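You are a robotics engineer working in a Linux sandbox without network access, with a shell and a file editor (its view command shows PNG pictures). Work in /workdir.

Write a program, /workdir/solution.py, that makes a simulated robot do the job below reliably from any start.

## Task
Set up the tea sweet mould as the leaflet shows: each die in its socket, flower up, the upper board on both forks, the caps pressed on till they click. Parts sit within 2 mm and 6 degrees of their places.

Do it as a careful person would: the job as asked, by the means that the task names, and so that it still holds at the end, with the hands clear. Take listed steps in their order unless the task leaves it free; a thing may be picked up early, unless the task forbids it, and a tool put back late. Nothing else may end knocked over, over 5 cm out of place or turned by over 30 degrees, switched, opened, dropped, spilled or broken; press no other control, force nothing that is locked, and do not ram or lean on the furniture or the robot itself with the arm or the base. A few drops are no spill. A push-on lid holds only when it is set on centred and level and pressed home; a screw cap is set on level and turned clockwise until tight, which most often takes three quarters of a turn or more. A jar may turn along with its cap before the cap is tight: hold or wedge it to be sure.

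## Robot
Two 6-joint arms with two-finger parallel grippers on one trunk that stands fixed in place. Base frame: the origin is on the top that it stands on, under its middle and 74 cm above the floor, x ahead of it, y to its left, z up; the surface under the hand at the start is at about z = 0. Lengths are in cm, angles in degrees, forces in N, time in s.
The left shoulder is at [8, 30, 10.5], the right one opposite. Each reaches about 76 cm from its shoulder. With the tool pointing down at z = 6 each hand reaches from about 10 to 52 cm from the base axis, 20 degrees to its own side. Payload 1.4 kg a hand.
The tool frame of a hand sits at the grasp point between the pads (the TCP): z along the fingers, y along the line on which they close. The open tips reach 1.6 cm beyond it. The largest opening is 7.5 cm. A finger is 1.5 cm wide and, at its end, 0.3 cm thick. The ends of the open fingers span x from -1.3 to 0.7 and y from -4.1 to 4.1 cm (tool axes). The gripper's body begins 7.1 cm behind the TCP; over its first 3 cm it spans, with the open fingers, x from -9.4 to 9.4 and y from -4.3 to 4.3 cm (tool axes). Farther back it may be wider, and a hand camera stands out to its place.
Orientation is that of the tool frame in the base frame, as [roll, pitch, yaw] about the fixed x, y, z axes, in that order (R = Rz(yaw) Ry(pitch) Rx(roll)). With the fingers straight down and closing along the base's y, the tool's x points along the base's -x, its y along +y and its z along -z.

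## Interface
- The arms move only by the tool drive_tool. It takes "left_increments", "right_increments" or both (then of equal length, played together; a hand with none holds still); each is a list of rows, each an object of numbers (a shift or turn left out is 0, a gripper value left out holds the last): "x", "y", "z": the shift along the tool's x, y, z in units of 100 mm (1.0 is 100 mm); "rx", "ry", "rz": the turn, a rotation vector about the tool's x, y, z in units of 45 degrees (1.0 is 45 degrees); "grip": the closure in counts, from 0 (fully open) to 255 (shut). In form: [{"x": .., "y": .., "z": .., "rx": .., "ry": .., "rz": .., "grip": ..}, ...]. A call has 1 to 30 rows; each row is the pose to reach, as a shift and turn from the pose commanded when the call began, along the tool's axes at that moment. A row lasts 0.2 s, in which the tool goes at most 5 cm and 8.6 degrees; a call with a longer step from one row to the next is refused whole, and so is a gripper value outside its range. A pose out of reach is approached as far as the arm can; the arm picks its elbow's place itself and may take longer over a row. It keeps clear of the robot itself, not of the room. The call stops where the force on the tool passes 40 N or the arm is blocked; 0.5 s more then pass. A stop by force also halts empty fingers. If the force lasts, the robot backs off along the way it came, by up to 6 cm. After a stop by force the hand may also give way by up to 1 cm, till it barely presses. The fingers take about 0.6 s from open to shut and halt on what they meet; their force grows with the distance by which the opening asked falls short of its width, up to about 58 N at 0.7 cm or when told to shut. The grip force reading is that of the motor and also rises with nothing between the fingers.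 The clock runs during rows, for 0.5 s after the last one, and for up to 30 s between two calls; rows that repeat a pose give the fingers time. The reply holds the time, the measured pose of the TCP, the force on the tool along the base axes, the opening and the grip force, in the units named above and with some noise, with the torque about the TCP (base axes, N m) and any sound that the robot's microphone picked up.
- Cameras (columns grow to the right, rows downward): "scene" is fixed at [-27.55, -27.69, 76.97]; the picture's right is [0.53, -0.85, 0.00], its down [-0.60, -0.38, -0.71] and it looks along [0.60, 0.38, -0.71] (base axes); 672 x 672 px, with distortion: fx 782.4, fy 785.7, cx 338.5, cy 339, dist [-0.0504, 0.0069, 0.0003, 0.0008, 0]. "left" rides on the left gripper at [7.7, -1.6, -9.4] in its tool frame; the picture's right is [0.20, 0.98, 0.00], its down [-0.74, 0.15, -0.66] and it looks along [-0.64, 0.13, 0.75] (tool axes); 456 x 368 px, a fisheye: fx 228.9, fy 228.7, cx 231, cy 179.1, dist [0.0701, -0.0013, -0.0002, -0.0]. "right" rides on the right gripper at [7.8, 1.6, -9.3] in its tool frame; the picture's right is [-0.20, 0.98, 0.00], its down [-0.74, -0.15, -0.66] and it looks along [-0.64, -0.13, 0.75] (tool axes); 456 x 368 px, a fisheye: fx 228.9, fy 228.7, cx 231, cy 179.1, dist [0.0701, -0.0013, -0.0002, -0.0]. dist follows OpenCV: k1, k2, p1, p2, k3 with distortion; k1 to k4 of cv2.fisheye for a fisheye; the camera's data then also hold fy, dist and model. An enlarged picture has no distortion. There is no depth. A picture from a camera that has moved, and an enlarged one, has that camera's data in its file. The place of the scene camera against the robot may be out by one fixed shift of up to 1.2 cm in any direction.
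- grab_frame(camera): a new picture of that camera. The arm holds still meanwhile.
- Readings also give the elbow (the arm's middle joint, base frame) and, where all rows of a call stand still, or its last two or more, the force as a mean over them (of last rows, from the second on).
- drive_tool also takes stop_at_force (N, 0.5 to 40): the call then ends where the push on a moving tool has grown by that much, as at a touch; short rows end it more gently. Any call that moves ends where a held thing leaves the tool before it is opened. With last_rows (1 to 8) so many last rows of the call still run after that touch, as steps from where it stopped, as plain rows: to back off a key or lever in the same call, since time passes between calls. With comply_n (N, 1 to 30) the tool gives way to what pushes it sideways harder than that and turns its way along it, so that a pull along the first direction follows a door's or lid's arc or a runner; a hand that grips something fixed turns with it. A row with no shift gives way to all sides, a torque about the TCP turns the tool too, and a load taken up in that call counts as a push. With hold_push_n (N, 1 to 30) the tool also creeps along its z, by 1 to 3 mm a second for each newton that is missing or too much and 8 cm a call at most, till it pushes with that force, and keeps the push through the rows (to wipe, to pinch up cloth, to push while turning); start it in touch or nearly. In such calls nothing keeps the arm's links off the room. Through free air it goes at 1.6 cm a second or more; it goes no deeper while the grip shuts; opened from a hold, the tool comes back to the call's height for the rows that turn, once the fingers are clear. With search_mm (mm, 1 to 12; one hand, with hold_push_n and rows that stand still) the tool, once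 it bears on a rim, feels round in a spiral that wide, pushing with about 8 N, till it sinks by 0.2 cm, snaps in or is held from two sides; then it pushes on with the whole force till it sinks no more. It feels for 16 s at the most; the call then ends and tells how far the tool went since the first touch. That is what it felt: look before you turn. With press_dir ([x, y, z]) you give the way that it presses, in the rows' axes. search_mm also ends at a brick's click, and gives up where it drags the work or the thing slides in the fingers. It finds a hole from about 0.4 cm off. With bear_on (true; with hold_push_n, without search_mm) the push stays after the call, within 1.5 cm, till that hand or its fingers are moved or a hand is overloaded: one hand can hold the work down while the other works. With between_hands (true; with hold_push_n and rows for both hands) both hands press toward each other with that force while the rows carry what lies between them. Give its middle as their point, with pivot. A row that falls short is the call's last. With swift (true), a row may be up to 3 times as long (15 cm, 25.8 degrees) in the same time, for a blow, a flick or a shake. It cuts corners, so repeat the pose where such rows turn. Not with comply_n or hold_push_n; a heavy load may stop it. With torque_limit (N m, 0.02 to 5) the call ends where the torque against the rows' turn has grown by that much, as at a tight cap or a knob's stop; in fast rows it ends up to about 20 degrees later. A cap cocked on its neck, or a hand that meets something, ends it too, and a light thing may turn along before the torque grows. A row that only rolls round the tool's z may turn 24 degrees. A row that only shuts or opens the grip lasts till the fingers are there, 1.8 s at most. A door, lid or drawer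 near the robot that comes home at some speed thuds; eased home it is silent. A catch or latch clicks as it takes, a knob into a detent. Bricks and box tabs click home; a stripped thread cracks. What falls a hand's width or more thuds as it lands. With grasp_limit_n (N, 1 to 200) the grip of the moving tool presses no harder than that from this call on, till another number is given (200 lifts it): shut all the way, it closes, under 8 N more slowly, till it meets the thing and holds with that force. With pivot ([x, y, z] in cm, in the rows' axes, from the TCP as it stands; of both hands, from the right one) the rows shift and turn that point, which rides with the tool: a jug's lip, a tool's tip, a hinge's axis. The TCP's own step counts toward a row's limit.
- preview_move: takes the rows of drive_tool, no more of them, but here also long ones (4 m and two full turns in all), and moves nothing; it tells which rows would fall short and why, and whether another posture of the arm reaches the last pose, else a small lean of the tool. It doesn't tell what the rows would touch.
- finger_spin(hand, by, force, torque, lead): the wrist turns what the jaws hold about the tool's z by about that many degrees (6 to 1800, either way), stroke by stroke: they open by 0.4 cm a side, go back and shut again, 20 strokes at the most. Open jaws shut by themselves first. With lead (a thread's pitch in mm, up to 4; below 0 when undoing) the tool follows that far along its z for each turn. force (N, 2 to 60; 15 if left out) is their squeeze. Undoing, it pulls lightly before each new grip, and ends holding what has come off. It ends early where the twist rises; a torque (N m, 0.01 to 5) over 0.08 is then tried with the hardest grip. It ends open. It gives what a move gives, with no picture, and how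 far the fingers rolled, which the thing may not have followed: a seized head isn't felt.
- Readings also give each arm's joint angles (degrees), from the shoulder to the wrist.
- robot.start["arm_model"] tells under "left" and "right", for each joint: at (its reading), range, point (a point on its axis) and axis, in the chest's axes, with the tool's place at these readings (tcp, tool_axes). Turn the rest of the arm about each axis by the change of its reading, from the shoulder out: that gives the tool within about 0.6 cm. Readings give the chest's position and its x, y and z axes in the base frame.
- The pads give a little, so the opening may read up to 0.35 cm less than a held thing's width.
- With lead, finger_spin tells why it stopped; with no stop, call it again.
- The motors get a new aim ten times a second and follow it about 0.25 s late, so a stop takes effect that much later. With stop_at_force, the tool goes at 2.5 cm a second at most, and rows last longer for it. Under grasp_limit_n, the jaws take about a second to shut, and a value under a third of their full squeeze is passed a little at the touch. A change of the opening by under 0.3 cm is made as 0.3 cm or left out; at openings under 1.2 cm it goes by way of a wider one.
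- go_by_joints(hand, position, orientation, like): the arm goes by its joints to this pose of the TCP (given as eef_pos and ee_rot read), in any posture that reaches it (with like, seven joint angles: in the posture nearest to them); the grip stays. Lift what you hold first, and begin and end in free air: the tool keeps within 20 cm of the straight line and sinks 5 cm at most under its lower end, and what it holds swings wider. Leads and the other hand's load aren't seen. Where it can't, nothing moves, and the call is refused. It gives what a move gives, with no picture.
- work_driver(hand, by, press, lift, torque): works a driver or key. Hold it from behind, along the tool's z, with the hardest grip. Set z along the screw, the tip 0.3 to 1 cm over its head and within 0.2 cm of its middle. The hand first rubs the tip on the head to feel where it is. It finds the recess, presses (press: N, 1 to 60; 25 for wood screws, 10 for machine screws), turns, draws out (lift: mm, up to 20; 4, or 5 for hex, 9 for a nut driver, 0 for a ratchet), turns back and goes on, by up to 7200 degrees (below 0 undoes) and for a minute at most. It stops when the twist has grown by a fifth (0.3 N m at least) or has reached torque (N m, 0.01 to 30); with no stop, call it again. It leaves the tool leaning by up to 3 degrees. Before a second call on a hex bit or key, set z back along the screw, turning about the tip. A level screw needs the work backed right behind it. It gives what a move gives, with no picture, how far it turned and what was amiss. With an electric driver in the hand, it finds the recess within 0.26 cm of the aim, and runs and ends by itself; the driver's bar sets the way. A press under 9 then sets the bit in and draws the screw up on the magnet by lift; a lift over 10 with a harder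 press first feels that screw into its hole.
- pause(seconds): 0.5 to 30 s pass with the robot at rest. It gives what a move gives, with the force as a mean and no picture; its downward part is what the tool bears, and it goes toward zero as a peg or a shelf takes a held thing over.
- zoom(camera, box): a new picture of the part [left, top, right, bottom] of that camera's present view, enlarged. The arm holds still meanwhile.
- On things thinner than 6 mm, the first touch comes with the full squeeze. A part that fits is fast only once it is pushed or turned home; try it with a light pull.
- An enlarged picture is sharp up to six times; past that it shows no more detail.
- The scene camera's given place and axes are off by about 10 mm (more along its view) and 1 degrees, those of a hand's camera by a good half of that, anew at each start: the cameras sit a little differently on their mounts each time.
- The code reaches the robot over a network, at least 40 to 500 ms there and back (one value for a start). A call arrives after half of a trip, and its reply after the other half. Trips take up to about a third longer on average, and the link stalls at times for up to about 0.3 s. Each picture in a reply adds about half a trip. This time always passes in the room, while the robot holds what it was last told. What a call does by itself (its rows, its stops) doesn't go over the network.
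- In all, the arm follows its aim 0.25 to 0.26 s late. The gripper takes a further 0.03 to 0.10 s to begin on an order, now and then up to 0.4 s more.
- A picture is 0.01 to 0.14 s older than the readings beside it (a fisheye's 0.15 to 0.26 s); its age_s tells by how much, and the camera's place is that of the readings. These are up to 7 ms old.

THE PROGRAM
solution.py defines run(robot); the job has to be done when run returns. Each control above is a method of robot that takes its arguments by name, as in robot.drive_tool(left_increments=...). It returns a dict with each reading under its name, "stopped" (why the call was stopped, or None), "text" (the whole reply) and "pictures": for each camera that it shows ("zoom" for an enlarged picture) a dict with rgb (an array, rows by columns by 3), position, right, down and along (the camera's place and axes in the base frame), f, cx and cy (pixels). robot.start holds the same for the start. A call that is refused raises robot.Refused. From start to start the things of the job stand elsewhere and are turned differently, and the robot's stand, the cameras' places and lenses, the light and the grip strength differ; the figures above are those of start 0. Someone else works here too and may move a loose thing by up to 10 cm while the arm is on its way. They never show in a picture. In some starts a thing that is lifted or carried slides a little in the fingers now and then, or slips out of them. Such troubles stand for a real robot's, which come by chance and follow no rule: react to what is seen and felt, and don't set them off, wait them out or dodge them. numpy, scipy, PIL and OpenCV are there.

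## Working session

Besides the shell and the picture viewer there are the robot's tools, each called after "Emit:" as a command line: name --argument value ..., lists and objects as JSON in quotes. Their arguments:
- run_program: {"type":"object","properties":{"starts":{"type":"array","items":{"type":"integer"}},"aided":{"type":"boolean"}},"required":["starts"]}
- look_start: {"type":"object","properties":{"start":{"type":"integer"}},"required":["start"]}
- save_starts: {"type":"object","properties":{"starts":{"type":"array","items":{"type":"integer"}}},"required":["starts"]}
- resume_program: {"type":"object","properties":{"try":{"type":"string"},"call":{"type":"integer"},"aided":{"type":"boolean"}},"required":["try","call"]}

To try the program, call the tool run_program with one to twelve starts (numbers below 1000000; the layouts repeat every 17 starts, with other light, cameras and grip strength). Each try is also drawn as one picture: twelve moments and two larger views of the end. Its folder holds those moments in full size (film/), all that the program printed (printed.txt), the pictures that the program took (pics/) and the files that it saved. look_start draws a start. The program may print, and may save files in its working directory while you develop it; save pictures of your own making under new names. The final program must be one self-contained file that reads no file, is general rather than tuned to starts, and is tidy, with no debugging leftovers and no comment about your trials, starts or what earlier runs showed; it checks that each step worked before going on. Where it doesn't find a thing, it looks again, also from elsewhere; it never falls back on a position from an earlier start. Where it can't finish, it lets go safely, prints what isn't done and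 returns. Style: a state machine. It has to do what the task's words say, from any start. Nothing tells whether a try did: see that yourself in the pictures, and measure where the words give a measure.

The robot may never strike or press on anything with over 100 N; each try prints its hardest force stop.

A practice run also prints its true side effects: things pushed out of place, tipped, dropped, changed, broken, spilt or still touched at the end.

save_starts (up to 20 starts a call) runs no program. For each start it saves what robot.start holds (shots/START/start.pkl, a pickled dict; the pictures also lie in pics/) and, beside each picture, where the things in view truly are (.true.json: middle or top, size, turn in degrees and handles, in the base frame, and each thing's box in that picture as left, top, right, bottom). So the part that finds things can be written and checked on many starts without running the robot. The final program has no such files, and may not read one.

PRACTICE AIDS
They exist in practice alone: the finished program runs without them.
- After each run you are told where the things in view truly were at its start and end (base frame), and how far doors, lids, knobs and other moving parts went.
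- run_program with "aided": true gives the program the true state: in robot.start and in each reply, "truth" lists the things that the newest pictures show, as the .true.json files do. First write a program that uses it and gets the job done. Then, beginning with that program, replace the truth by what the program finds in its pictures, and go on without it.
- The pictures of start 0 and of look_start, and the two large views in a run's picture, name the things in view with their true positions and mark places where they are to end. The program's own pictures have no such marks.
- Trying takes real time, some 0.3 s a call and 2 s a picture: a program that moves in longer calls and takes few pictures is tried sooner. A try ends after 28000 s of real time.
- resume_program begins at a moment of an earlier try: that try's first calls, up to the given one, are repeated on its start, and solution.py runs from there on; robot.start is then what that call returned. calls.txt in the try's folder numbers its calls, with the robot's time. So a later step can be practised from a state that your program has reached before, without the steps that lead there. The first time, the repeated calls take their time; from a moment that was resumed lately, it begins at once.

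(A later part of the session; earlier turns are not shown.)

```bash
cd /workdir && ls && wc -l parts/*.py && cat parts/g_arm.py
```

```text
build.sh
dev
n
old
parts
pics
runs
s
shots
solution.py
start0
   177 parts/a_kin.py
   351 parts/b_shapes.py
   245 parts/c_vision.py
   124 parts/d_belief.py
   314 parts/e_world.py
   178 parts/f_plan.py
   129 parts/g_arm.py
    93 parts/h_moves.py
   430 parts/i_job.py
  2041 total
# ---------------------------------------------------------------- moving

LAG = np.array([0.17, 0.3, 0.32, 0.22, 0.26, 0.25]) * DEG  # by which friction holds a joint behind its command
STIFFNESS = np.array([80, 80, 80, 10, 10, 10]) * 100  # of the joints, in N cm a radian
MOST_LEAD = np.array([1, 2, 2, 4, 4, 3]) * DEG


class Setback(Exception):
    """A step didn't work out."""


def subdivided(path):
    return np.vstack([np.linspace(a, b, 12) for a, b in zip(path, path[1:])])


class Arm:
    def __init__(self, world, hand):
        self.world, self.belief, self.hand = world, world.belief, hand
        self.command = read_pose(world.robot.start, hand)
        self.side = np.zeros(6)  # the way in which each joint was last driven
        self.heard = ''
        self.adrift = True  # whether the robot's commanded pose may differ from ours

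    @property
    def q(self):
        return self.belief.readings[self.hand]

    @property
    def tool(self):
        return self.belief.pose(self.hand)

    def _send(self, commands, gaps=None, **options):
        rows = []
        for i, command in enumerate(commands):
            step = twist(inv(self.command) @ command) / np.repeat((10, 45 * DEG), 3)
            rows.append(dict(zip(('x', 'y', 'z', 'rx', 'ry', 'rz'), map(float, step))))
            if gaps is not None:
                rows[-1]['grip'] = round(255 * float(np.clip(1 - gaps[i] / OPEN, 0, 1)))
        reply = self.world.robot.drive_tool(**{self.hand + '_increments': rows}, **options)
        self.world.read(reply)
        self.heard += str(reply.get('heard', ''))
        if reply['stopped'] or any('out of reach' in key for key in reply):
            self.command, self.adrift = read_pose(reply, self.hand), True
            raise Setback(reply['stopped'] or 'a pose was out of reach')
        self.command = commands[-1]

    def anchor(self):
        """Makes the pose that the robot holds for commanded agree with ours again. Needs free air."""
        angles = Rotation.from_matrix(self.command[:3, :3]).as_euler('xyz', True)
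        try:
            self.world.read(self.world.robot.go_by_joints(
                hand=self.hand, position=self.command[:3, 3].tolist(), orientation=angles.tolist()))
            self.adrift = False
        except self.world.robot.Refused:
            self.command = tool_pose(self.hand, self.q + LAG * self.side)

    def follow(self, path, pace, keep_lead=False):
        """Passes the joint readings of the path, by at most the pace in a row, allowing for friction.

        With keep_lead the command stays as far ahead as load and friction hold the arm back now.
        """
        path = subdivided(path)
        tools = tool_pose(self.hand, path)
        steps = np.maximum(norm(np.diff(tools[:, :3, 3], axis=0)), 30 * norm(rotvec(inv(tools[:-1]) @ tools[1:])))
        way = np.r_[0, np.cumsum(steps + 1e-9)]
        time = np.linspace(0, 1, math.ceil(1.5 * way[-1] / pace) + 2)
        share = time - np.sin(2 * math.pi * time) / (4 * math.pi)
        path = np.array([np.interp(share * way[-1], way, angles) for angles in path.T]).T
        lead = np.clip(solve_joints(self.hand, self.command) - path[0] - LAG * self.side, -MOST_LEAD, MOST_LEAD)
        commands = []
        for before, q, done in zip(path, path[1:], share[1:]):
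            self.side = np.clip(self.side + (q - before) / (0.04 * DEG), -1, 1)
            commands.append(tool_pose(self.hand, q + LAG * self.side + lead * (1 if keep_lead else 1 - done)))
        commands.append(commands[-1])
        for start in range(0, len(commands), 24):
            self._send(commands[start:start + 24])

    def cross(self, path, pace=3.8):
        """Follows a path through free air. If it is stopped, other than by a lost load, the arm goes back."""
        try:
            self.follow(path, pace)
        except Setback:
            if self.world.gap[self.hand] > SHUT:
                path = subdivided(path)
                self.follow([self.q, *path[max(norm(path - self.q).argmin() - 1, 0)::-1]], pace / 2)
            raise

    def travel(self, goal, pace=3.8):
        """Goes round the obstacles to these joint readings."""
        if not joint_room(self.hand, goal) > 0:
            raise Setback('a pose is out of reach')
        if abs(goal - self.q).max() > 1.5 * DEG:
            path = Space(self.world, self.hand).route(goal)
            if path is None:
                raise Setback('no way is free')
            note('travel', self.hand, len(path), goal / DEG)  # dev
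            self.cross(path, pace)
        if self.adrift:
            self.anchor()

    def glide(self, tool, pace=1.0, keep_lead=True):
        """Takes the tool straight to a true pose."""
        start = self.tool
        path = self.belief.joints(self.hand, np.array([blend(start, tool, share) for share in np.linspace(0, 1, 6)]))
        if np.isnan(path).any():
            raise Setback('a pose is out of reach')
        low, high = joint_limits(self.hand)
        self.follow(np.clip(path - path[0] + self.q, low + DEG, high - DEG), pace, keep_lead)

    def lift(self, height, pace=1.0):
        """Takes the tool straight up, or by the shoulder if that is out of reach, and eases off what it leant on."""
        tool = shift(z=height) @ self.tool
        if np.isnan(self.belief.joints(self.hand, tool)).any():
            tool = self.belief.links(self.hand, self.q - (0, height / 55, 0, 0, 0, 0))[-1]
        self.glide(tool, pace, keep_lead=False)

    def push(self, point, forces):
        """Leans on a point with these forces, one in a row, and eases off again."""
        forces = np.vstack([np.linspace(0, forces[0], 5)[1:], forces, np.linspace(forces[-1], 0, 5)[1:]])
        torques = np.c_[forces, np.cross(point, forces)] @ joint_twists(self.hand, self.q)
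        low, high = joint_limits(self.hand)
        q = solve_joints(self.hand, self.command) + torques / STIFFNESS
        self._send(tool_pose(self.hand, np.clip(q, low + DEG / 2, high - DEG / 2)))

    def grip(self, *gaps):
        """Takes the fingers through these openings, one in a row."""
        self._send([self.command] * (len(gaps) + 1), [*gaps, gaps[-1]])
```

```bash
cd /workdir && cat parts/i_job.py
```

```text
# ---------------------------------------------------------------- the job

MOST_SETBACKS = 14


class Job:
    """The state machine. Each state is a method that does one step, checks it and returns the next state."""

    def __init__(self, robot):
        self.world = World(robot)
        self.belief, self.lower = self.world.belief, self.world.lower
        self.arms = {hand: Arm(self.world, hand) for hand in HANDS}
        self.move = None
        self.setbacks = 0
        self.after_setback = self.prepare
        self.checked_step = STEPS['fork']  # the mould is inspected before any step of the leaflet after this one

    def run(self):
        state = self.prepare
        while state:
            note('STATE', state.__name__)  # dev
            try:
                state = state()
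            except (Setback, self.world.robot.Refused, np.linalg.LinAlgError) as trouble:
                note('SETBACK', trouble)  # dev
                self.setbacks += 1
                if self.setbacks == MOST_SETBACKS:
                    print(f'Giving up: {trouble}.')
                state = {3: self.abandon, 4: None}.get(self.setbacks - MOST_SETBACKS, self.recover)
        for seat in self.open_seats():
            print(f'Not done: the {seat.name} is not in its place.')

    # states

    def prepare(self):
        """Swings the arms out of the way and finds where their cameras sit."""
        for hand, arm in self.arms.items():
            raised = arm.q - np.array([0, 14, 0, 0, 0, 0]) * DEG
            aside = parked(hand) - np.array([10 * SIDE[hand] * (self.setbacks % 5), 0, 0, 0, 0, 0]) * DEG
            arm.follow([arm.q, raised, np.r_[arm.q[0], aside[1:]], aside], 3.8)
            arm.anchor()
            arm.grip(4.0)
            if not self.world.see_fingers(hand):
                raise Setback(f'the {hand} fingers don\'t show')
            arm.grip(OPEN)
        self.after_setback = self.survey
        return self.survey

    def survey(self):
        """Finds all things, and lets both hands see the lower board from far and near."""
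        self.find([self.world.leaflet, self.lower])
        board = apply(self.world.pose(self.lower), self.lower.shape.skin)
        for hand in HANDS:
            for distance, slope in ((38, 50), (24, 70)):
                self.look_from(hand, board, distance, slope, self.lower)
                self.world.scan(self.world.grab(hand))
        self.find(self.world.things)
        self.after_setback = self.choose
        return self.choose

    def inspect(self):
        """Looks at both halves of the mould, to see whether it and all that is on it still sit in their places."""
        world = self.world
        self.find(world.things)
        covered = DIES if world.upper.seat else ()
        for end in (-1, 1):
            points = apply(world.pose(self.lower), np.linspace((end * 2, 0, 10), (end * 19, 0, 10), 6))
            view = world.grab(self.look_at(points, 22, 60))
            view.enlarged = world.enlarge(view, apply(inv(self.belief.pose(view.frame)), points - 6 * UP))
            if not world.track(self.lower, view):
                self.lose(self.lower)
                raise Setback('the lower board has moved')
            for thing in world.things:
                if self.on_mould(thing) and thing.kind not in covered and end * self.on_board(thing)[0, 3] > -1:
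                    self.judge(thing, world.track(thing, view, closely=thing is not world.upper))
        self.checked_step = max(self.step(), STEPS['fork'])
        return self.choose

    def choose(self):
        """Picks the next move: first for what lies loose on the mould, then the easiest of the leaflet's step."""
        world, step = self.world, self.step()
        self.move = None
        if step > self.checked_step:
            return self.inspect
        if not self.open_seats() or any(thing.clicked for thing in world.things) and step < STEPS['cap']:
            return self.finish
        self.find(world.things)
        wanted = [thing for thing in world.loose() if STEPS.get(thing.kind) == step]
        strays = [thing for thing in world.things if self.on_mould(thing)
                  and (not thing.seat or thing is world.upper and step < STEPS['upper'])]

        def plan(thing, regrasp=False):
            seats = [seat for seat in SEATS if seat.kind == thing.kind and seat in self.open_seats() + [thing.seat]]
            return plan_move(world, thing, seats, thing in wanted, regrasp)

        for things in (strays, wanted):
            for move in sorted(map(plan, things), key=lambda move: move.cost):
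                move = move if move.cost < REGRASP_COST + 4 else plan(move.thing, regrasp=True)
                note('PLAN', move.thing.name, move.hand, move.cost, getattr(move.target, 'name', 'table'), 180 - tilt_of(self.world.pose(move.thing) @ move.grasp) / DEG)  # dev
                if np.isfinite(move.cost):
                    self.move = move
                    return self.approach
                move.thing.impasses += 1
        self.lose(wanted[0])
        raise Setback(f'the {wanted[0].name} can\'t be reached')

    def approach(self):
        """Brings the open fingers over the thing, looks whether all is still as planned, and comes down."""
        world, arm, thing = self.world, self.arm, self.move.thing
        planned = world.pose(thing)
        self.make_way(arm.hand)
        arm.grip(self.move.width + PICK_SPARE)
        arm.travel(self.belief.joints(arm.hand, self.over_thing(HOVER)))
        view = world.grab(arm.hand)
        thing.known = bool(world.track(thing, view, closely=True))
        world.puzzles = []
        world.scan(view, planned[:3, 3])
        if not thing.known or world.travelled(thing, planned) > 2:
            world.puzzles.append(planned[:3, 3])
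            raise Setback(f'the {thing.name} is not where it was')
        arm.glide(self.over_thing(HOVER - 1))
        if not world.track(thing, world.grab(arm.hand), closely=True):
            self.lose(thing)
            raise Setback(f'the {thing.name} is not where it was')
        tools = self.over_thing(0)[None]
        if np.isinf(Space(world, arm.hand, thing).effort(tools, np.array([world.gap[arm.hand]]), [], True)[0]):
            raise Setback(f'there is no room to grip the {thing.name}')
        thing.may_have_fallen = True
        arm.glide(tools[0])
        return self.take

    def take(self):
        """Grips the thing, lifts it and sees how it sits in the fingers."""
        world, arm, thing, width = self.world, self.arm, self.move.thing, self.move.width
        if world.track(thing, world.grab(arm.hand)) is False:
            self.lose(thing)
            raise Setback(f'the {thing.name} is not between the fingers')
        for _ in range(3):
            note('grasp error', tw(inv(self.over_thing(0)) @ arm.tool))  # dev
            if norm(self.over_thing(0)[:3, 3] - arm.tool[:3, 3]) < 0.12:
                break
            arm.glide(self.over_thing(0))
        arm.grip(width + 0.6, width, width - 0.6, 0)
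        note('gap', world.gap[arm.hand], width)  # dev
        if abs(world.gap[arm.hand] - width) > 0.6:
            self.lose(thing)
            raise Setback(f'the fingers missed the {thing.name}')
        thing.seat = None
        self.belief.attach(thing.name, arm.hand, spread(0.2, 3, pose(thing.shape.middle)))
        arm.lift(HOVER)
        if not world.track(thing, world.grab(arm.hand), closely=True):
            raise Setback(f'the {thing.name} doesn\'t show in the fingers')
        note('in hand', tw(self.belief.pose(thing.name, arm.hand) @ self.move.grasp))  # dev
        return self.carry if isinstance(self.move.target, Seat) else self.set_down

    def carry(self):
        """Takes the thing over its seat."""
        arm, thing, seat = self.arm, self.move.thing, self.move.target
        T = self.world.pose(self.lower) @ seat.place
        lifts = seat.way[::-1] @ T[:3, :3].T
        goal = self.easiest(T @ thing.shape.symmetries, lifts)
        arm.travel(self.belief.joints(arm.hand, pose(lifts[-1]) @ goal @ self.belief.pose(arm.hand, thing.name)), 2.8)
        self.watch()
        return self.insert

    def insert(self):
        """Lines the thing up by sight and lowers it. Where it catches, a light circling push helps it in."""
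        arm, thing, seat = self.arm, self.move.thing, self.move.target
        arm.heard = ''
        first = 1
        for _ in range(4):
            if all(self.align(offset) for offset in seat.way[first:]):
                arm.glide(self.tool_for(-0.25 * UP), 0.4)
                self.watch()
                note('INSERTED', seat.name, tw(seat.misplacement(self.on_board(thing))))  # dev
                if self.height() > 0.25:
                    arm.push(self.world.pose(thing)[:3, 3], np.tile(ring(polygon(8, 2.0), -5), (2, 1)))
                    self.watch()
                    note('WIGGLED', seat.name, tw(seat.misplacement(self.on_board(thing))))  # dev
                if self.height() < 0.3:
                    return self.press if thing.kind == 'cap' else self.release
            first = max(1, np.count_nonzero(seat.way[:, 2] > self.height() + 0.2) - 1)
            arm.lift(max(seat.way[first, 2] - self.height(), 0.5))
        raise Setback(f'the {seat.name} doesn\'t go in')

    def press(self):
        """Presses the cap straight down, harder and harder, until it clicks."""
        arm, thing = self.arm, self.move.thing
        swell = np.array([0.6, 0.7, 0.8, 0.9, 1, 1, 1, 0.8, 0.6])
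        for force in (14, 20, 26, 31, 35):
            arm.push(self.world.pose(thing)[:3, 3], np.outer(force * swell, -UP))
            note('PRESSED', force, arm.heard)  # dev
            if 'snap' in arm.heard or 'click' in arm.heard:
                thing.clicked = True
                return self.release
        raise Setback(f'the {self.move.target.name} doesn\'t click')

    def release(self):
        """Lets go, and sees whether the thing stays in its place."""
        thing, seat = self.move.thing, self.move.target
        self.let_go(self.lower.name)
        self.judge(thing, self.watch())
        if thing.seat is not seat:
            raise Setback(f'the {seat.name} is not in its place')
        return self.choose

    def set_down(self):
        """Puts the thing on the table and finds it there anew."""
        world, arm, thing = self.world, self.arm, self.move.thing
        goal = self.easiest(self.move.target @ thing.shape.symmetries, [HOVER * UP])
        for height in (HOVER, 0.5, -0.15):
            tool = shift(z=height) @ goal @ self.belief.pose(arm.hand, thing.name)
            if height == HOVER:
                arm.travel(self.belief.joints(arm.hand, tool), 2.8)
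                world.track(thing, world.grab(arm.hand), closely=True)
            else:
                arm.glide(tool, 0.7)
        self.let_go(None)
        self.lose(thing)
        world.scan(world.grab(arm.hand), goal[:3, 3])
        return self.choose if self.setbacks < MOST_SETBACKS else self.finish

    def recover(self):
        """Frees the hand after a setback. What it still holds goes back on the table."""
        if self.move:
            world, arm, thing = self.world, self.arm, self.move.thing
            thing.failures.append((arm.hand, arm.q))
            world.read(world.robot.pause(seconds=1.5))
            held = world.holder(thing)
            if held or arm.adrift or self.on_mould(thing):
                self.checked_step = 0
            if held and world.gap[arm.hand] < SHUT:
                self.lose(thing)
            elif held and not (thing.clicked or 'snap' in arm.heard):
                arm.heard = ''
                self.rise()
                spots = np.reshape(table_spots(world, thing), (-1, 1, 4, 4))
                self.move.target = self.easiest((spots @ thing.shape.symmetries).reshape(-1, 4, 4), [HOVER * UP])
                return self.set_down
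            elif held:
                thing.clicked = thing.kind == 'cap'
                self.let_go(self.lower.name)
            arm.grip(world.gap[arm.hand] + 0.6)
            move, self.move = self.move, None
            self.rise(self.arms[move.hand])
            arm.grip(OPEN)
        return self.after_setback if self.setbacks < MOST_SETBACKS else self.finish

    def abandon(self):
        """The last resort: lowers what the hand still holds until it rests on something, and lets go."""
        if self.move and self.world.holder(self.move.thing):
            arm, before = self.arm, math.inf
            while before - arm.tool[2, 3] > 0.4:
                before = arm.tool[2, 3]
                arm.glide(shift(z=-0.8) @ arm.tool)
            self.let_go(None)
        return self.finish

    def finish(self):
        """Takes both hands clear."""
        self.make_way(None)

    # what the states share

    @property
    def arm(self):
        return self.arms[self.move.hand]

    def open_seats(self):
        return [seat for seat in SEATS if all(thing.seat is not seat for thing in self.world.things)]

    def step(self):
        return min((STEPS[seat.kind] for seat in self.open_seats()), default=math.inf)

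    def on_board(self, thing):
        return self.belief.pose(thing.name, self.lower.name)

    def on_mould(self, thing):
        if not thing.known or thing.kind not in STEPS:
            return False
        points = apply(self.on_board(thing), thing.shape.skin)
        return ((abs(points[:, :2]) < self.lower.shape.outline.max(0) - 0.3).all(1) & (points[:, 2] > BOARD_TOP)).any()

    def judge(self, thing, seen):
        """Notes in which seat, if any, a thing sits that has just been looked for."""
        if seen is False and not thing.clicked:
            self.lose(thing)
            return
        T = self.on_board(thing)
        seat = min((seat for seat in SEATS if seat.kind == thing.kind), key=lambda seat: seat.misfit(T))
        note('JUDGED', seat.name, seen, seat.misfit(T), tw(seat.misplacement(T)))  # dev
        sits = thing.clicked if thing.kind == 'cap' else seat.misfit(T) < (1.4 if thing.seat else 1)
        thing.seat = seat if sits else None
        if sits:
            along = 0.25 if thing.kind == 'fork' else 0.05
            play = np.array([along, 0.05, 0.01, 0.001, 0.001, 0.06 / thing.shape.radius])
            off = seat.misplacement(T)
            turned = inv(seat.place @ off) @ T
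            self.belief.set(thing.name, seat.place @ from_twist(np.clip(twist(off), -play, play)) @ turned,
                            spread(play[:3], play[3:] / DEG), self.lower.name)

    def lose(self, thing):
        """Forgets where a thing is. The search for it begins where it was."""
        self.world.puzzles = [self.world.pose(thing)[:3, 3]]
        thing.known, thing.seat = False, None

    def make_way(self, hand):
        """Parks the arms other than this one."""
        for other in HANDS:
            if other != hand:
                self.arms[other].travel(parked(other))

    def rise(self, arm=None):
        arm = arm or self.arm
        for _ in range(2):
            if Space(self.world, arm.hand).clearance(arm.q[None])[0] < 1.5 or arm.tool[2, 3] < 7:
                arm.lift(3)

    def look_from(self, hand, points, distance, slope, thing=None):
        self.make_way(hand)
        space = Space(self.world, hand)
        blockers = self.world.blockers(None, thing, [OTHER[hand]])
        for q in space.viewpoints(points, blockers, distance, slope * DEG)[:3]:
            path = space.route(q)
            if path is not None:
                self.arms[hand].cross(path)
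                return True
        return False

    def look_at(self, points, distance, slope):
        """Brings the nearer hand's camera to the points, else the other's, and tells which."""
        for hand in HANDS[::1 if points[:, 1].mean() > 0 else -1]:
            if self.look_from(hand, points, distance, slope):
                break
        return hand

    def find(self, things):
        """Looks until these things are known: where something odd showed, from afar, and where no look has reached."""
        world = self.world
        spots, unseen = world.puzzles[:2] + [None], world.table_grid()
        for _ in range(30):
            world.puzzles = []
            if all(thing.known for thing in things):
                return
            if not len(unseen):
                unseen = world.table_grid()
                for thing in things:
                    thing.may_have_fallen |= not thing.known
            company = (norm(unseen[:, None] - unseen) < NEAR).sum(1)
            spot = spots.pop(0) if spots else unseen[np.argmax(company / norm(unseen - (30, 0, 30)) ** 2)]
            if spot is None:
                self.make_way(None)
                view = world.grab('scene')
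            else:
                view = world.grab(self.look_at(np.r_[spot[:2], 2][None], 28, world.random.uniform(50, 75)))
                unseen = unseen[norm(unseen - spot) > 9]
            world.scan(view)
            unseen = world.unseen(view, unseen)
            if spot is None:
                spots = world.puzzles[:4] + spots
        raise Setback('not everything is to be found')

    def over_thing(self, height):
        """The tool's pose at this height over the planned grasp."""
        tool = self.world.pose(self.move.thing) @ self.move.grasp
        return pose(height * unit(UP - tool[:3, 1] * tool[2, 1])) @ tool

    def easiest(self, poses, lifts):
        """Of these poses of the held thing, the one that the hand reaches best."""
        hand, thing = self.move.hand, self.move.thing
        gaps = np.full(len(poses), self.move.width + 0.5)
        effort = Space(self.world, hand, thing).effort(poses @ self.belief.pose(hand, thing.name), gaps, lifts, True)
        if not np.isfinite(effort).any():
            raise Setback(f'the {thing.name} sits badly in the fingers')
        return poses[effort.argmin()]

    def let_go(self, support):
        """Opens the fingers a little and takes the hand up."""
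        arm, thing = self.arm, self.move.thing
        gap = self.world.gap[arm.hand]
        self.belief.attach(thing.name, support, spread(0.1, 3 / thing.shape.radius))
        arm.grip(gap + 0.2, gap + RELEASE_SPARE, gap + RELEASE_SPARE)
        arm.heard = ''
        arm.lift(3, 0.8)

    def watch(self):
        """Looks at the mould and at the thing in work, and tells whether that shows."""
        world, thing, view = self.world, self.move.thing, self.world.grab(self.arm.hand)
        middle = apply(self.belief.pose(thing.name, view.frame), thing.shape.middle)
        view.enlarged = world.enlarge(view, middle + 4.2 * np.r_[np.eye(3), -np.eye(3)])
        if world.track(self.lower, view) is False:
            raise Setback('the lower board is not where it was')
        self.belief.loosen(thing.name, spread(0.02, 1 / thing.shape.radius))
        return world.track(thing, view)

    def height(self):
        """Of the thing in work over its seat."""
        return self.move.target.misplacement(self.on_board(self.move.thing))[2, 3]

    def tool_for(self, offset):
        """The tool's pose that holds the thing at this shift from its seat."""
        seat = self.move.target
        place = self.world.pose(self.lower) @ seat.place
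        return place @ pose(offset) @ inv(place @ seat.misplacement(self.on_board(self.move.thing))) @ self.arm.tool

    def align(self, offset):
        """Brings the thing to this shift from its seat, by sight. Gives False if it catches on the mould."""
        def error():
            return norm((self.move.target.foot_shifts(self.on_board(self.move.thing)) - offset) * (1, 1, 0.3)).max()

        board = self.world.pose(self.lower)
        for look in range(4):
            for nudge in range(4):
                self.arm.glide(self.tool_for(offset), 0.7)
                note('  nudge', error(), tw(inv(pose(offset)) @ self.move.target.misplacement(self.on_board(self.move.thing))))  # dev
                if error() < 0.08:
                    break
                if nudge and self.height() > offset[2] + 0.5:
                    return False
            self.watch()
            note('align', error(), tw(inv(pose(offset)) @ self.move.target.misplacement(self.on_board(self.move.thing))))  # dev
            if self.world.travelled(self.lower, board) > 1:
                return False
            if error() < 0.1 + 0.02 * look:
                break
        return True


def run(robot):
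    Job(robot).run()
```

```bash
cd /workdir && cat parts/d_belief.py parts/h_moves.py
```

```text
# ---------------------------------------------------------------- belief

OFFSETS = np.array([0.2, 0.3, 0.3, 3.2, 2.2, 3.2]) * DEG  # by which the readings of the joints may be off
PLAY = np.array([0.08, 0.06, 0.06, 0.12, 0.1, 0.1]) * DEG  # what each move leaves unknown of the joints
BACKLASH = 0.12 * DEG  # of the first joint, to either side


class Belief:
    """A Kalman filter over the errors of the arms and cameras and the poses of the things.

    Each entry is a pose in its parent's frame, or six joint errors. A hand's name stands for its true tool frame.
    """

    def __init__(self):
        self.value, self.parent, self.block = {}, {}, {}
        self.covariance = np.zeros((0, 0))
        self.readings, self.backlash, self.levers = {}, {}, {}

    def set(self, name, value, doubt, parent=None):
        if name not in self.block:
            self.block[name] = slice(len(self.covariance), len(self.covariance) + 6)
            self.covariance = np.pad(self.covariance, (0, 6))
        block = self.block[name]
        self.covariance[block] = self.covariance[:, block] = 0
        self.covariance[block, block] = doubt
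        self.value[name], self.parent[name] = value, parent

    def loosen(self, name, doubt):
        self.covariance[self.block[name], self.block[name]] += doubt

    def add_arm(self, hand, q):
        """Round the posture q, the offsets of the joints turn the tool much more than they shift it."""
        self.readings[hand], self.backlash[hand] = q, 0.0
        tcp = pose(tool_pose(hand, q)[:3, 3])
        self.set(hand + ' base', np.eye(4), spread(0.5, 0.3, tcp))
        self.set(hand + ' offsets', np.zeros(6), np.diag(OFFSETS ** 2))
        self.set(hand + ' play', np.zeros(6), np.diag(PLAY ** 2))
        self.levers[hand] = adjoint(inv(tcp))[:3] @ joint_twists(hand, q)
        tie = np.eye(len(self.covariance))
        tie[self.block[hand + ' base'], self.block[hand + ' offsets']][:3] = -self.levers[hand]
        self.covariance = tie @ self.covariance @ tie.T

    def move(self, hand, q):
        """Takes in new joint readings. An error that is unusually large also changes with the posture."""
        travel = q - self.readings[hand]
        self.readings[hand] = q
        self.backlash[hand] = np.clip(self.backlash[hand] - travel[0], -BACKLASH, BACKLASH)
        kept = math.exp(-norm(travel) / (4 * DEG))
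        block = self.block[hand + ' play']
        self.value[hand + ' play'] *= kept
        self.covariance[block] *= kept
        self.covariance[:, block] *= kept
        self.loosen(hand + ' play', np.diag(PLAY ** 2) * (1 - kept ** 2))
        self.loosen(hand + ' offsets', np.diag(PLAY ** 2) * 0.2 * norm(travel))
        excess = np.maximum(abs(self.levers[hand] @ self.value[hand + ' offsets']) - 1.3, 0)
        self.loosen(hand + ' base', spread(0.3 * excess + 0.1 * norm(excess), 0) * norm(travel[:4]))

    def _slack(self, hand, q):
        """By how much the true joint angles exceed the readings q."""
        slack = np.zeros_like(q) + self.value[hand + ' offsets'] + self.value[hand + ' play']
        slack[..., 0] += self.backlash[hand]
        slack[..., 1] += (0.26 + 0.41 * np.sin(q[..., 1])) * DEG
        return slack

    def links(self, hand, q):
        """The true link poses at the readings q."""
        return [self.value[hand + ' base'] @ T for T in link_poses(hand, q + self._slack(hand, q))]

    def joints(self, hand, T):
        """The readings at which the tool truly is at T."""
        q = solve_joints(hand, inv(self.value[hand + ' base']) @ T)
        return q - self._slack(hand, q)

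    def _locate(self, name):
        """A frame's pose, and the twist in the base frame that each error gives it."""
        if name is None:
            return np.eye(4), np.zeros((6, len(self.covariance)))
        if name in HANDS:
            T, effect = self._locate(name + ' base')
            q = self.readings[name] + self._slack(name, self.readings[name])
            effect[:, self.block[name + ' offsets']] = effect[:, self.block[name + ' play']] = \
                adjoint(T) @ joint_twists(name, q)
            return T @ tool_pose(name, q), effect
        T, effect = self._locate(self.parent[name])
        T = T @ self.value[name]
        effect[:, self.block[name]] = adjoint(T)
        return T, effect

    def pose(self, name, frame=None):
        return inv(self._locate(frame)[0]) @ self._locate(name)[0]

    def _effect(self, name, frame):
        T, effect = self._locate(name)
        return adjoint(inv(T)) @ (effect - self._locate(frame)[1])

    def doubt(self, name, frame=None):
        """The covariance, in its own axes, of one frame's pose in another."""
        effect = self._effect(name, frame)
        return effect @ self.covariance @ effect.T

    def attach(self, name, parent, doubt):
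        """From now on the thing moves with this parent."""
        self.set(name, self.pose(name, parent), doubt, parent)

    def surprise(self, name, frame, fit):
        """By how many standard deviations a measured pose is off the expected one."""
        miss = fit.miss(self.pose(name, frame))
        return math.sqrt(miss @ np.linalg.solve(self.doubt(name, frame) + fit.error, miss))

    def measure(self, name, frame, fit, extra_error=0.0):
        """Takes in a measured pose of one frame in another."""
        before, change = dict(self.value), np.zeros(len(self.covariance))
        for _ in range(3):
            effect = self._effect(name, frame)
            shared = effect @ self.covariance
            gain = np.linalg.solve(shared @ effect.T + fit.error + extra_error, shared).T
            change = gain @ (fit.miss(self.pose(name, frame)) + effect @ change)
            for key, value in before.items():
                step = change[self.block[key]]
                self.value[key] = value + step if value.ndim == 1 else value @ from_twist(step)
        self.covariance -= gain @ shared
        self.covariance = (self.covariance + self.covariance.T) / 2


# ---------------------------------------------------------------- choosing moves

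STEPS = dict.fromkeys(DIES, 2) | {'fork': 3, 'upper': 4, 'cap': 5}  # as the leaflet numbers them


class Seat:
    """A part's place on the lower board, and the shifts by which the part comes in."""

    def __init__(self, name, kind, place, way, leeway=0.3):
        self.name, self.kind, self.place, self.way, self.leeway = name, kind, place, np.array(way, float), leeway

    def misplacement(self, T):
        """How a part at T, in the lower board's frame, is off this place."""
        options = inv(self.place) @ T @ SHAPES[self.kind].symmetries
        return options[np.trace(options, axis1=1, axis2=2).argmax()]

    def foot_shifts(self, T):
        foot = ring(SHAPES[self.kind].outline, 0)
        return apply(self.misplacement(T), foot) - foot

    def misfit(self, T):
        """Under 1 if the part sits in this place."""
        off = twist(self.misplacement(T))
        return max(*abs(off[:3]) / self.leeway, norm(off[3:]) / (12 * DEG), self.foot_shifts(T)[:, 2].max() / 0.36)


SEATS = [Seat(f'{kind} die', kind, shift(die[1], 0, SOCKET_FLOOR), [(0, 0, 4.5), (0, 0, 1.45)])
         for kind, die in DIES.items()]
SEATS.append(Seat('upper board', 'upper', shift(z=UPPER_Z), [(0, 0, 5.2), (0, 0, 3.95), (0, 0, 2.7)]))
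for end_name, end_turn in (('diamond', turn('z', 0)), ('round', turn('z', math.pi))):
    SEATS.append(Seat(f'fork by the {end_name} die', 'fork', end_turn @ shift(FORK_X, 0, BOARD_TOP),
                      [(0.4, 0, 6.6), (0.4, 0, 5.5), (0.03, 0, 0.8)], (0.14, 0.3, 0.25)))
    SEATS.append(Seat(f'cap by the {end_name} die', 'cap', end_turn @ shift(POST_X, 0, CAP_Z),
                      [(0, 0, 3.0), (0, 0, 1.45)]))

PICK_SPARE, RELEASE_SPARE = 1.8, 0.9  # by how much the fingers open wider than a thing
REGRASP_COST = 6.0


class Move:
    """One pick and place: to a seat, or to a pose on the table from where the thing is gripped anew."""

    def __init__(self, cost, thing, hand, grasp, width, target):
        self.cost, self.thing, self.hand, self.grasp, self.width, self.target = cost, thing, hand, grasp, width, target


def table_spots(world, thing):
    """Poses, clear of everything, at which a thing may be set down."""
    random, space = world.random, Space(world, HANDS[0], thing)
    rests = thing.shape.rests[:1 + round(tilt_of(world.pose(thing)) / (100 * DEG))]
    poses = []
    for _ in range(1500):
        x, y, yaw = random.uniform((14, -46, 0), (44, 46, 2 * math.pi))
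        T = flat_pose(x, y * random.choice((0.4, 1)), yaw) @ rests[random.integers(len(rests))]
        points = apply(T, thing.shape.skin)
        if world.on_table(points, 6).all() and box_set_distance(points, space.boxes + space.robot_boxes).min() > 3:
            poses.append(T)
            if len(poses) == 60 * len(rests):
                break
    return poses


def plan_move(world, thing, seats, direct=True, regrasp=False):
    """The easiest first move that takes a thing toward one of the seats."""
    shape, now = thing.shape, world.pose(thing)
    tools, widths, costs = (np.array(column) for column in zip(*shape.grasps))
    grasps = shape.symmetries[:, None] @ tools
    spaces = [Space(world, hand, thing) for hand in HANDS]

    def efforts(T, spare, lifts=(HOVER * UP,)):
        """By hand, symmetry and grasp."""
        gaps = np.tile(np.minimum(widths + spare, OPEN), len(grasps))
        return np.array([space.effort((T @ grasps).reshape(-1, 4, 4), gaps, lifts).reshape(grasps.shape[:2])
                         for space in spaces])

    goals = [world.pose(world.lower) @ seat.place for seat in seats]
    targets = list(seats)
    onward = np.array([1.5 * efforts(T, RELEASE_SPARE, seat.way[::-1] @ T[:3, :3].T).min(1)
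                       for T, seat in zip(goals, seats)]) + costs
    if regrasp:
        spots = table_spots(world, thing)
        at_spot = np.array([efforts(T, PICK_SPARE).min(1) for T in spots]).reshape(-1, *onward.shape[1:])
        targets += spots
        for _ in range(3):
            rest_of_way = (at_spot + onward.min(0)).min((1, 2), keepdims=True)
            onward = np.vstack([onward[:len(seats)], at_spot + costs + rest_of_way + REGRASP_COST])
    if not direct:
        onward[:len(seats)] = np.inf
    total = efforts(now, PICK_SPARE) + onward[:, :, None]
    target, hand, symmetry, grasp = np.unravel_index(total.argmin(), total.shape)
    return Move(total.min(), thing, HANDS[hand], grasps[symmetry, grasp], widths[grasp], targets[target])


# Notes (dev)
Build: parts/*.py are concatenated into solution.py; dev/exp_common.py = quick probe helper. Never override PYTHONPATH (cv2).
## Geometry (cm), part frames have origin at bottom centre, truth yaw = frame's x
- lower board 35.6x7.2x3.6; sockets x=-9.6 round,-4.8 square,0 oval,4.8 hex,9.6 diamond; depth ~1.0; rim = die+0.17, wall = die+~0.045; label on -y side
- rails x 13.35..17.35, y 1.75..2.6, ~0.38 high, chamfer .15; posts x=+-14.3 r .6 to z7.35, shoulder 7.5, tip r .4 to 8.4, r .25 at 8.65
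- upper 32x5.6x2.4, holes die+0.08, post holes 10-gon r .68; rests z 5.2..7.6
- fork 6.2x3.4x1.6, slot opens to -x, x -3.1..-0.9, width ~1.3; place centre at +-15.85 (leaflet)
- dies h 4, top chamfer .1: round 16-gon r1.6; square 2.6; oval 12-gon 1.2x1.9; hex r1.7 vertex on x; diamond 1.5x2. cap r1.3 h2.1 domed
- finger outline (x,z): (.7,1.6),(-.5,1.6),(-5.5,-3.7),(-9.3,-4.9),top -6.8; thickness .3@1.6,.55@0,.9@-1.5,2.3@-5; plate z-6.9..-8.5,x-9.2..-.2,y+-3.9; cyl r2.85 about x=-4.4 to z-18; J5 housing x-13.6..-7.6,z-13.4..-20.5 (on link4); camera cube (8.1,-+1.7,-10.7) r1.7
## Arm: follows cmd within ~2 mm (per joint deadband ~0.3-0.5deg), stick-slip ~0.6mm, ~1 N/mm; drive_tool gives no pictures; q4<=88 limits height of a vertical tool
```

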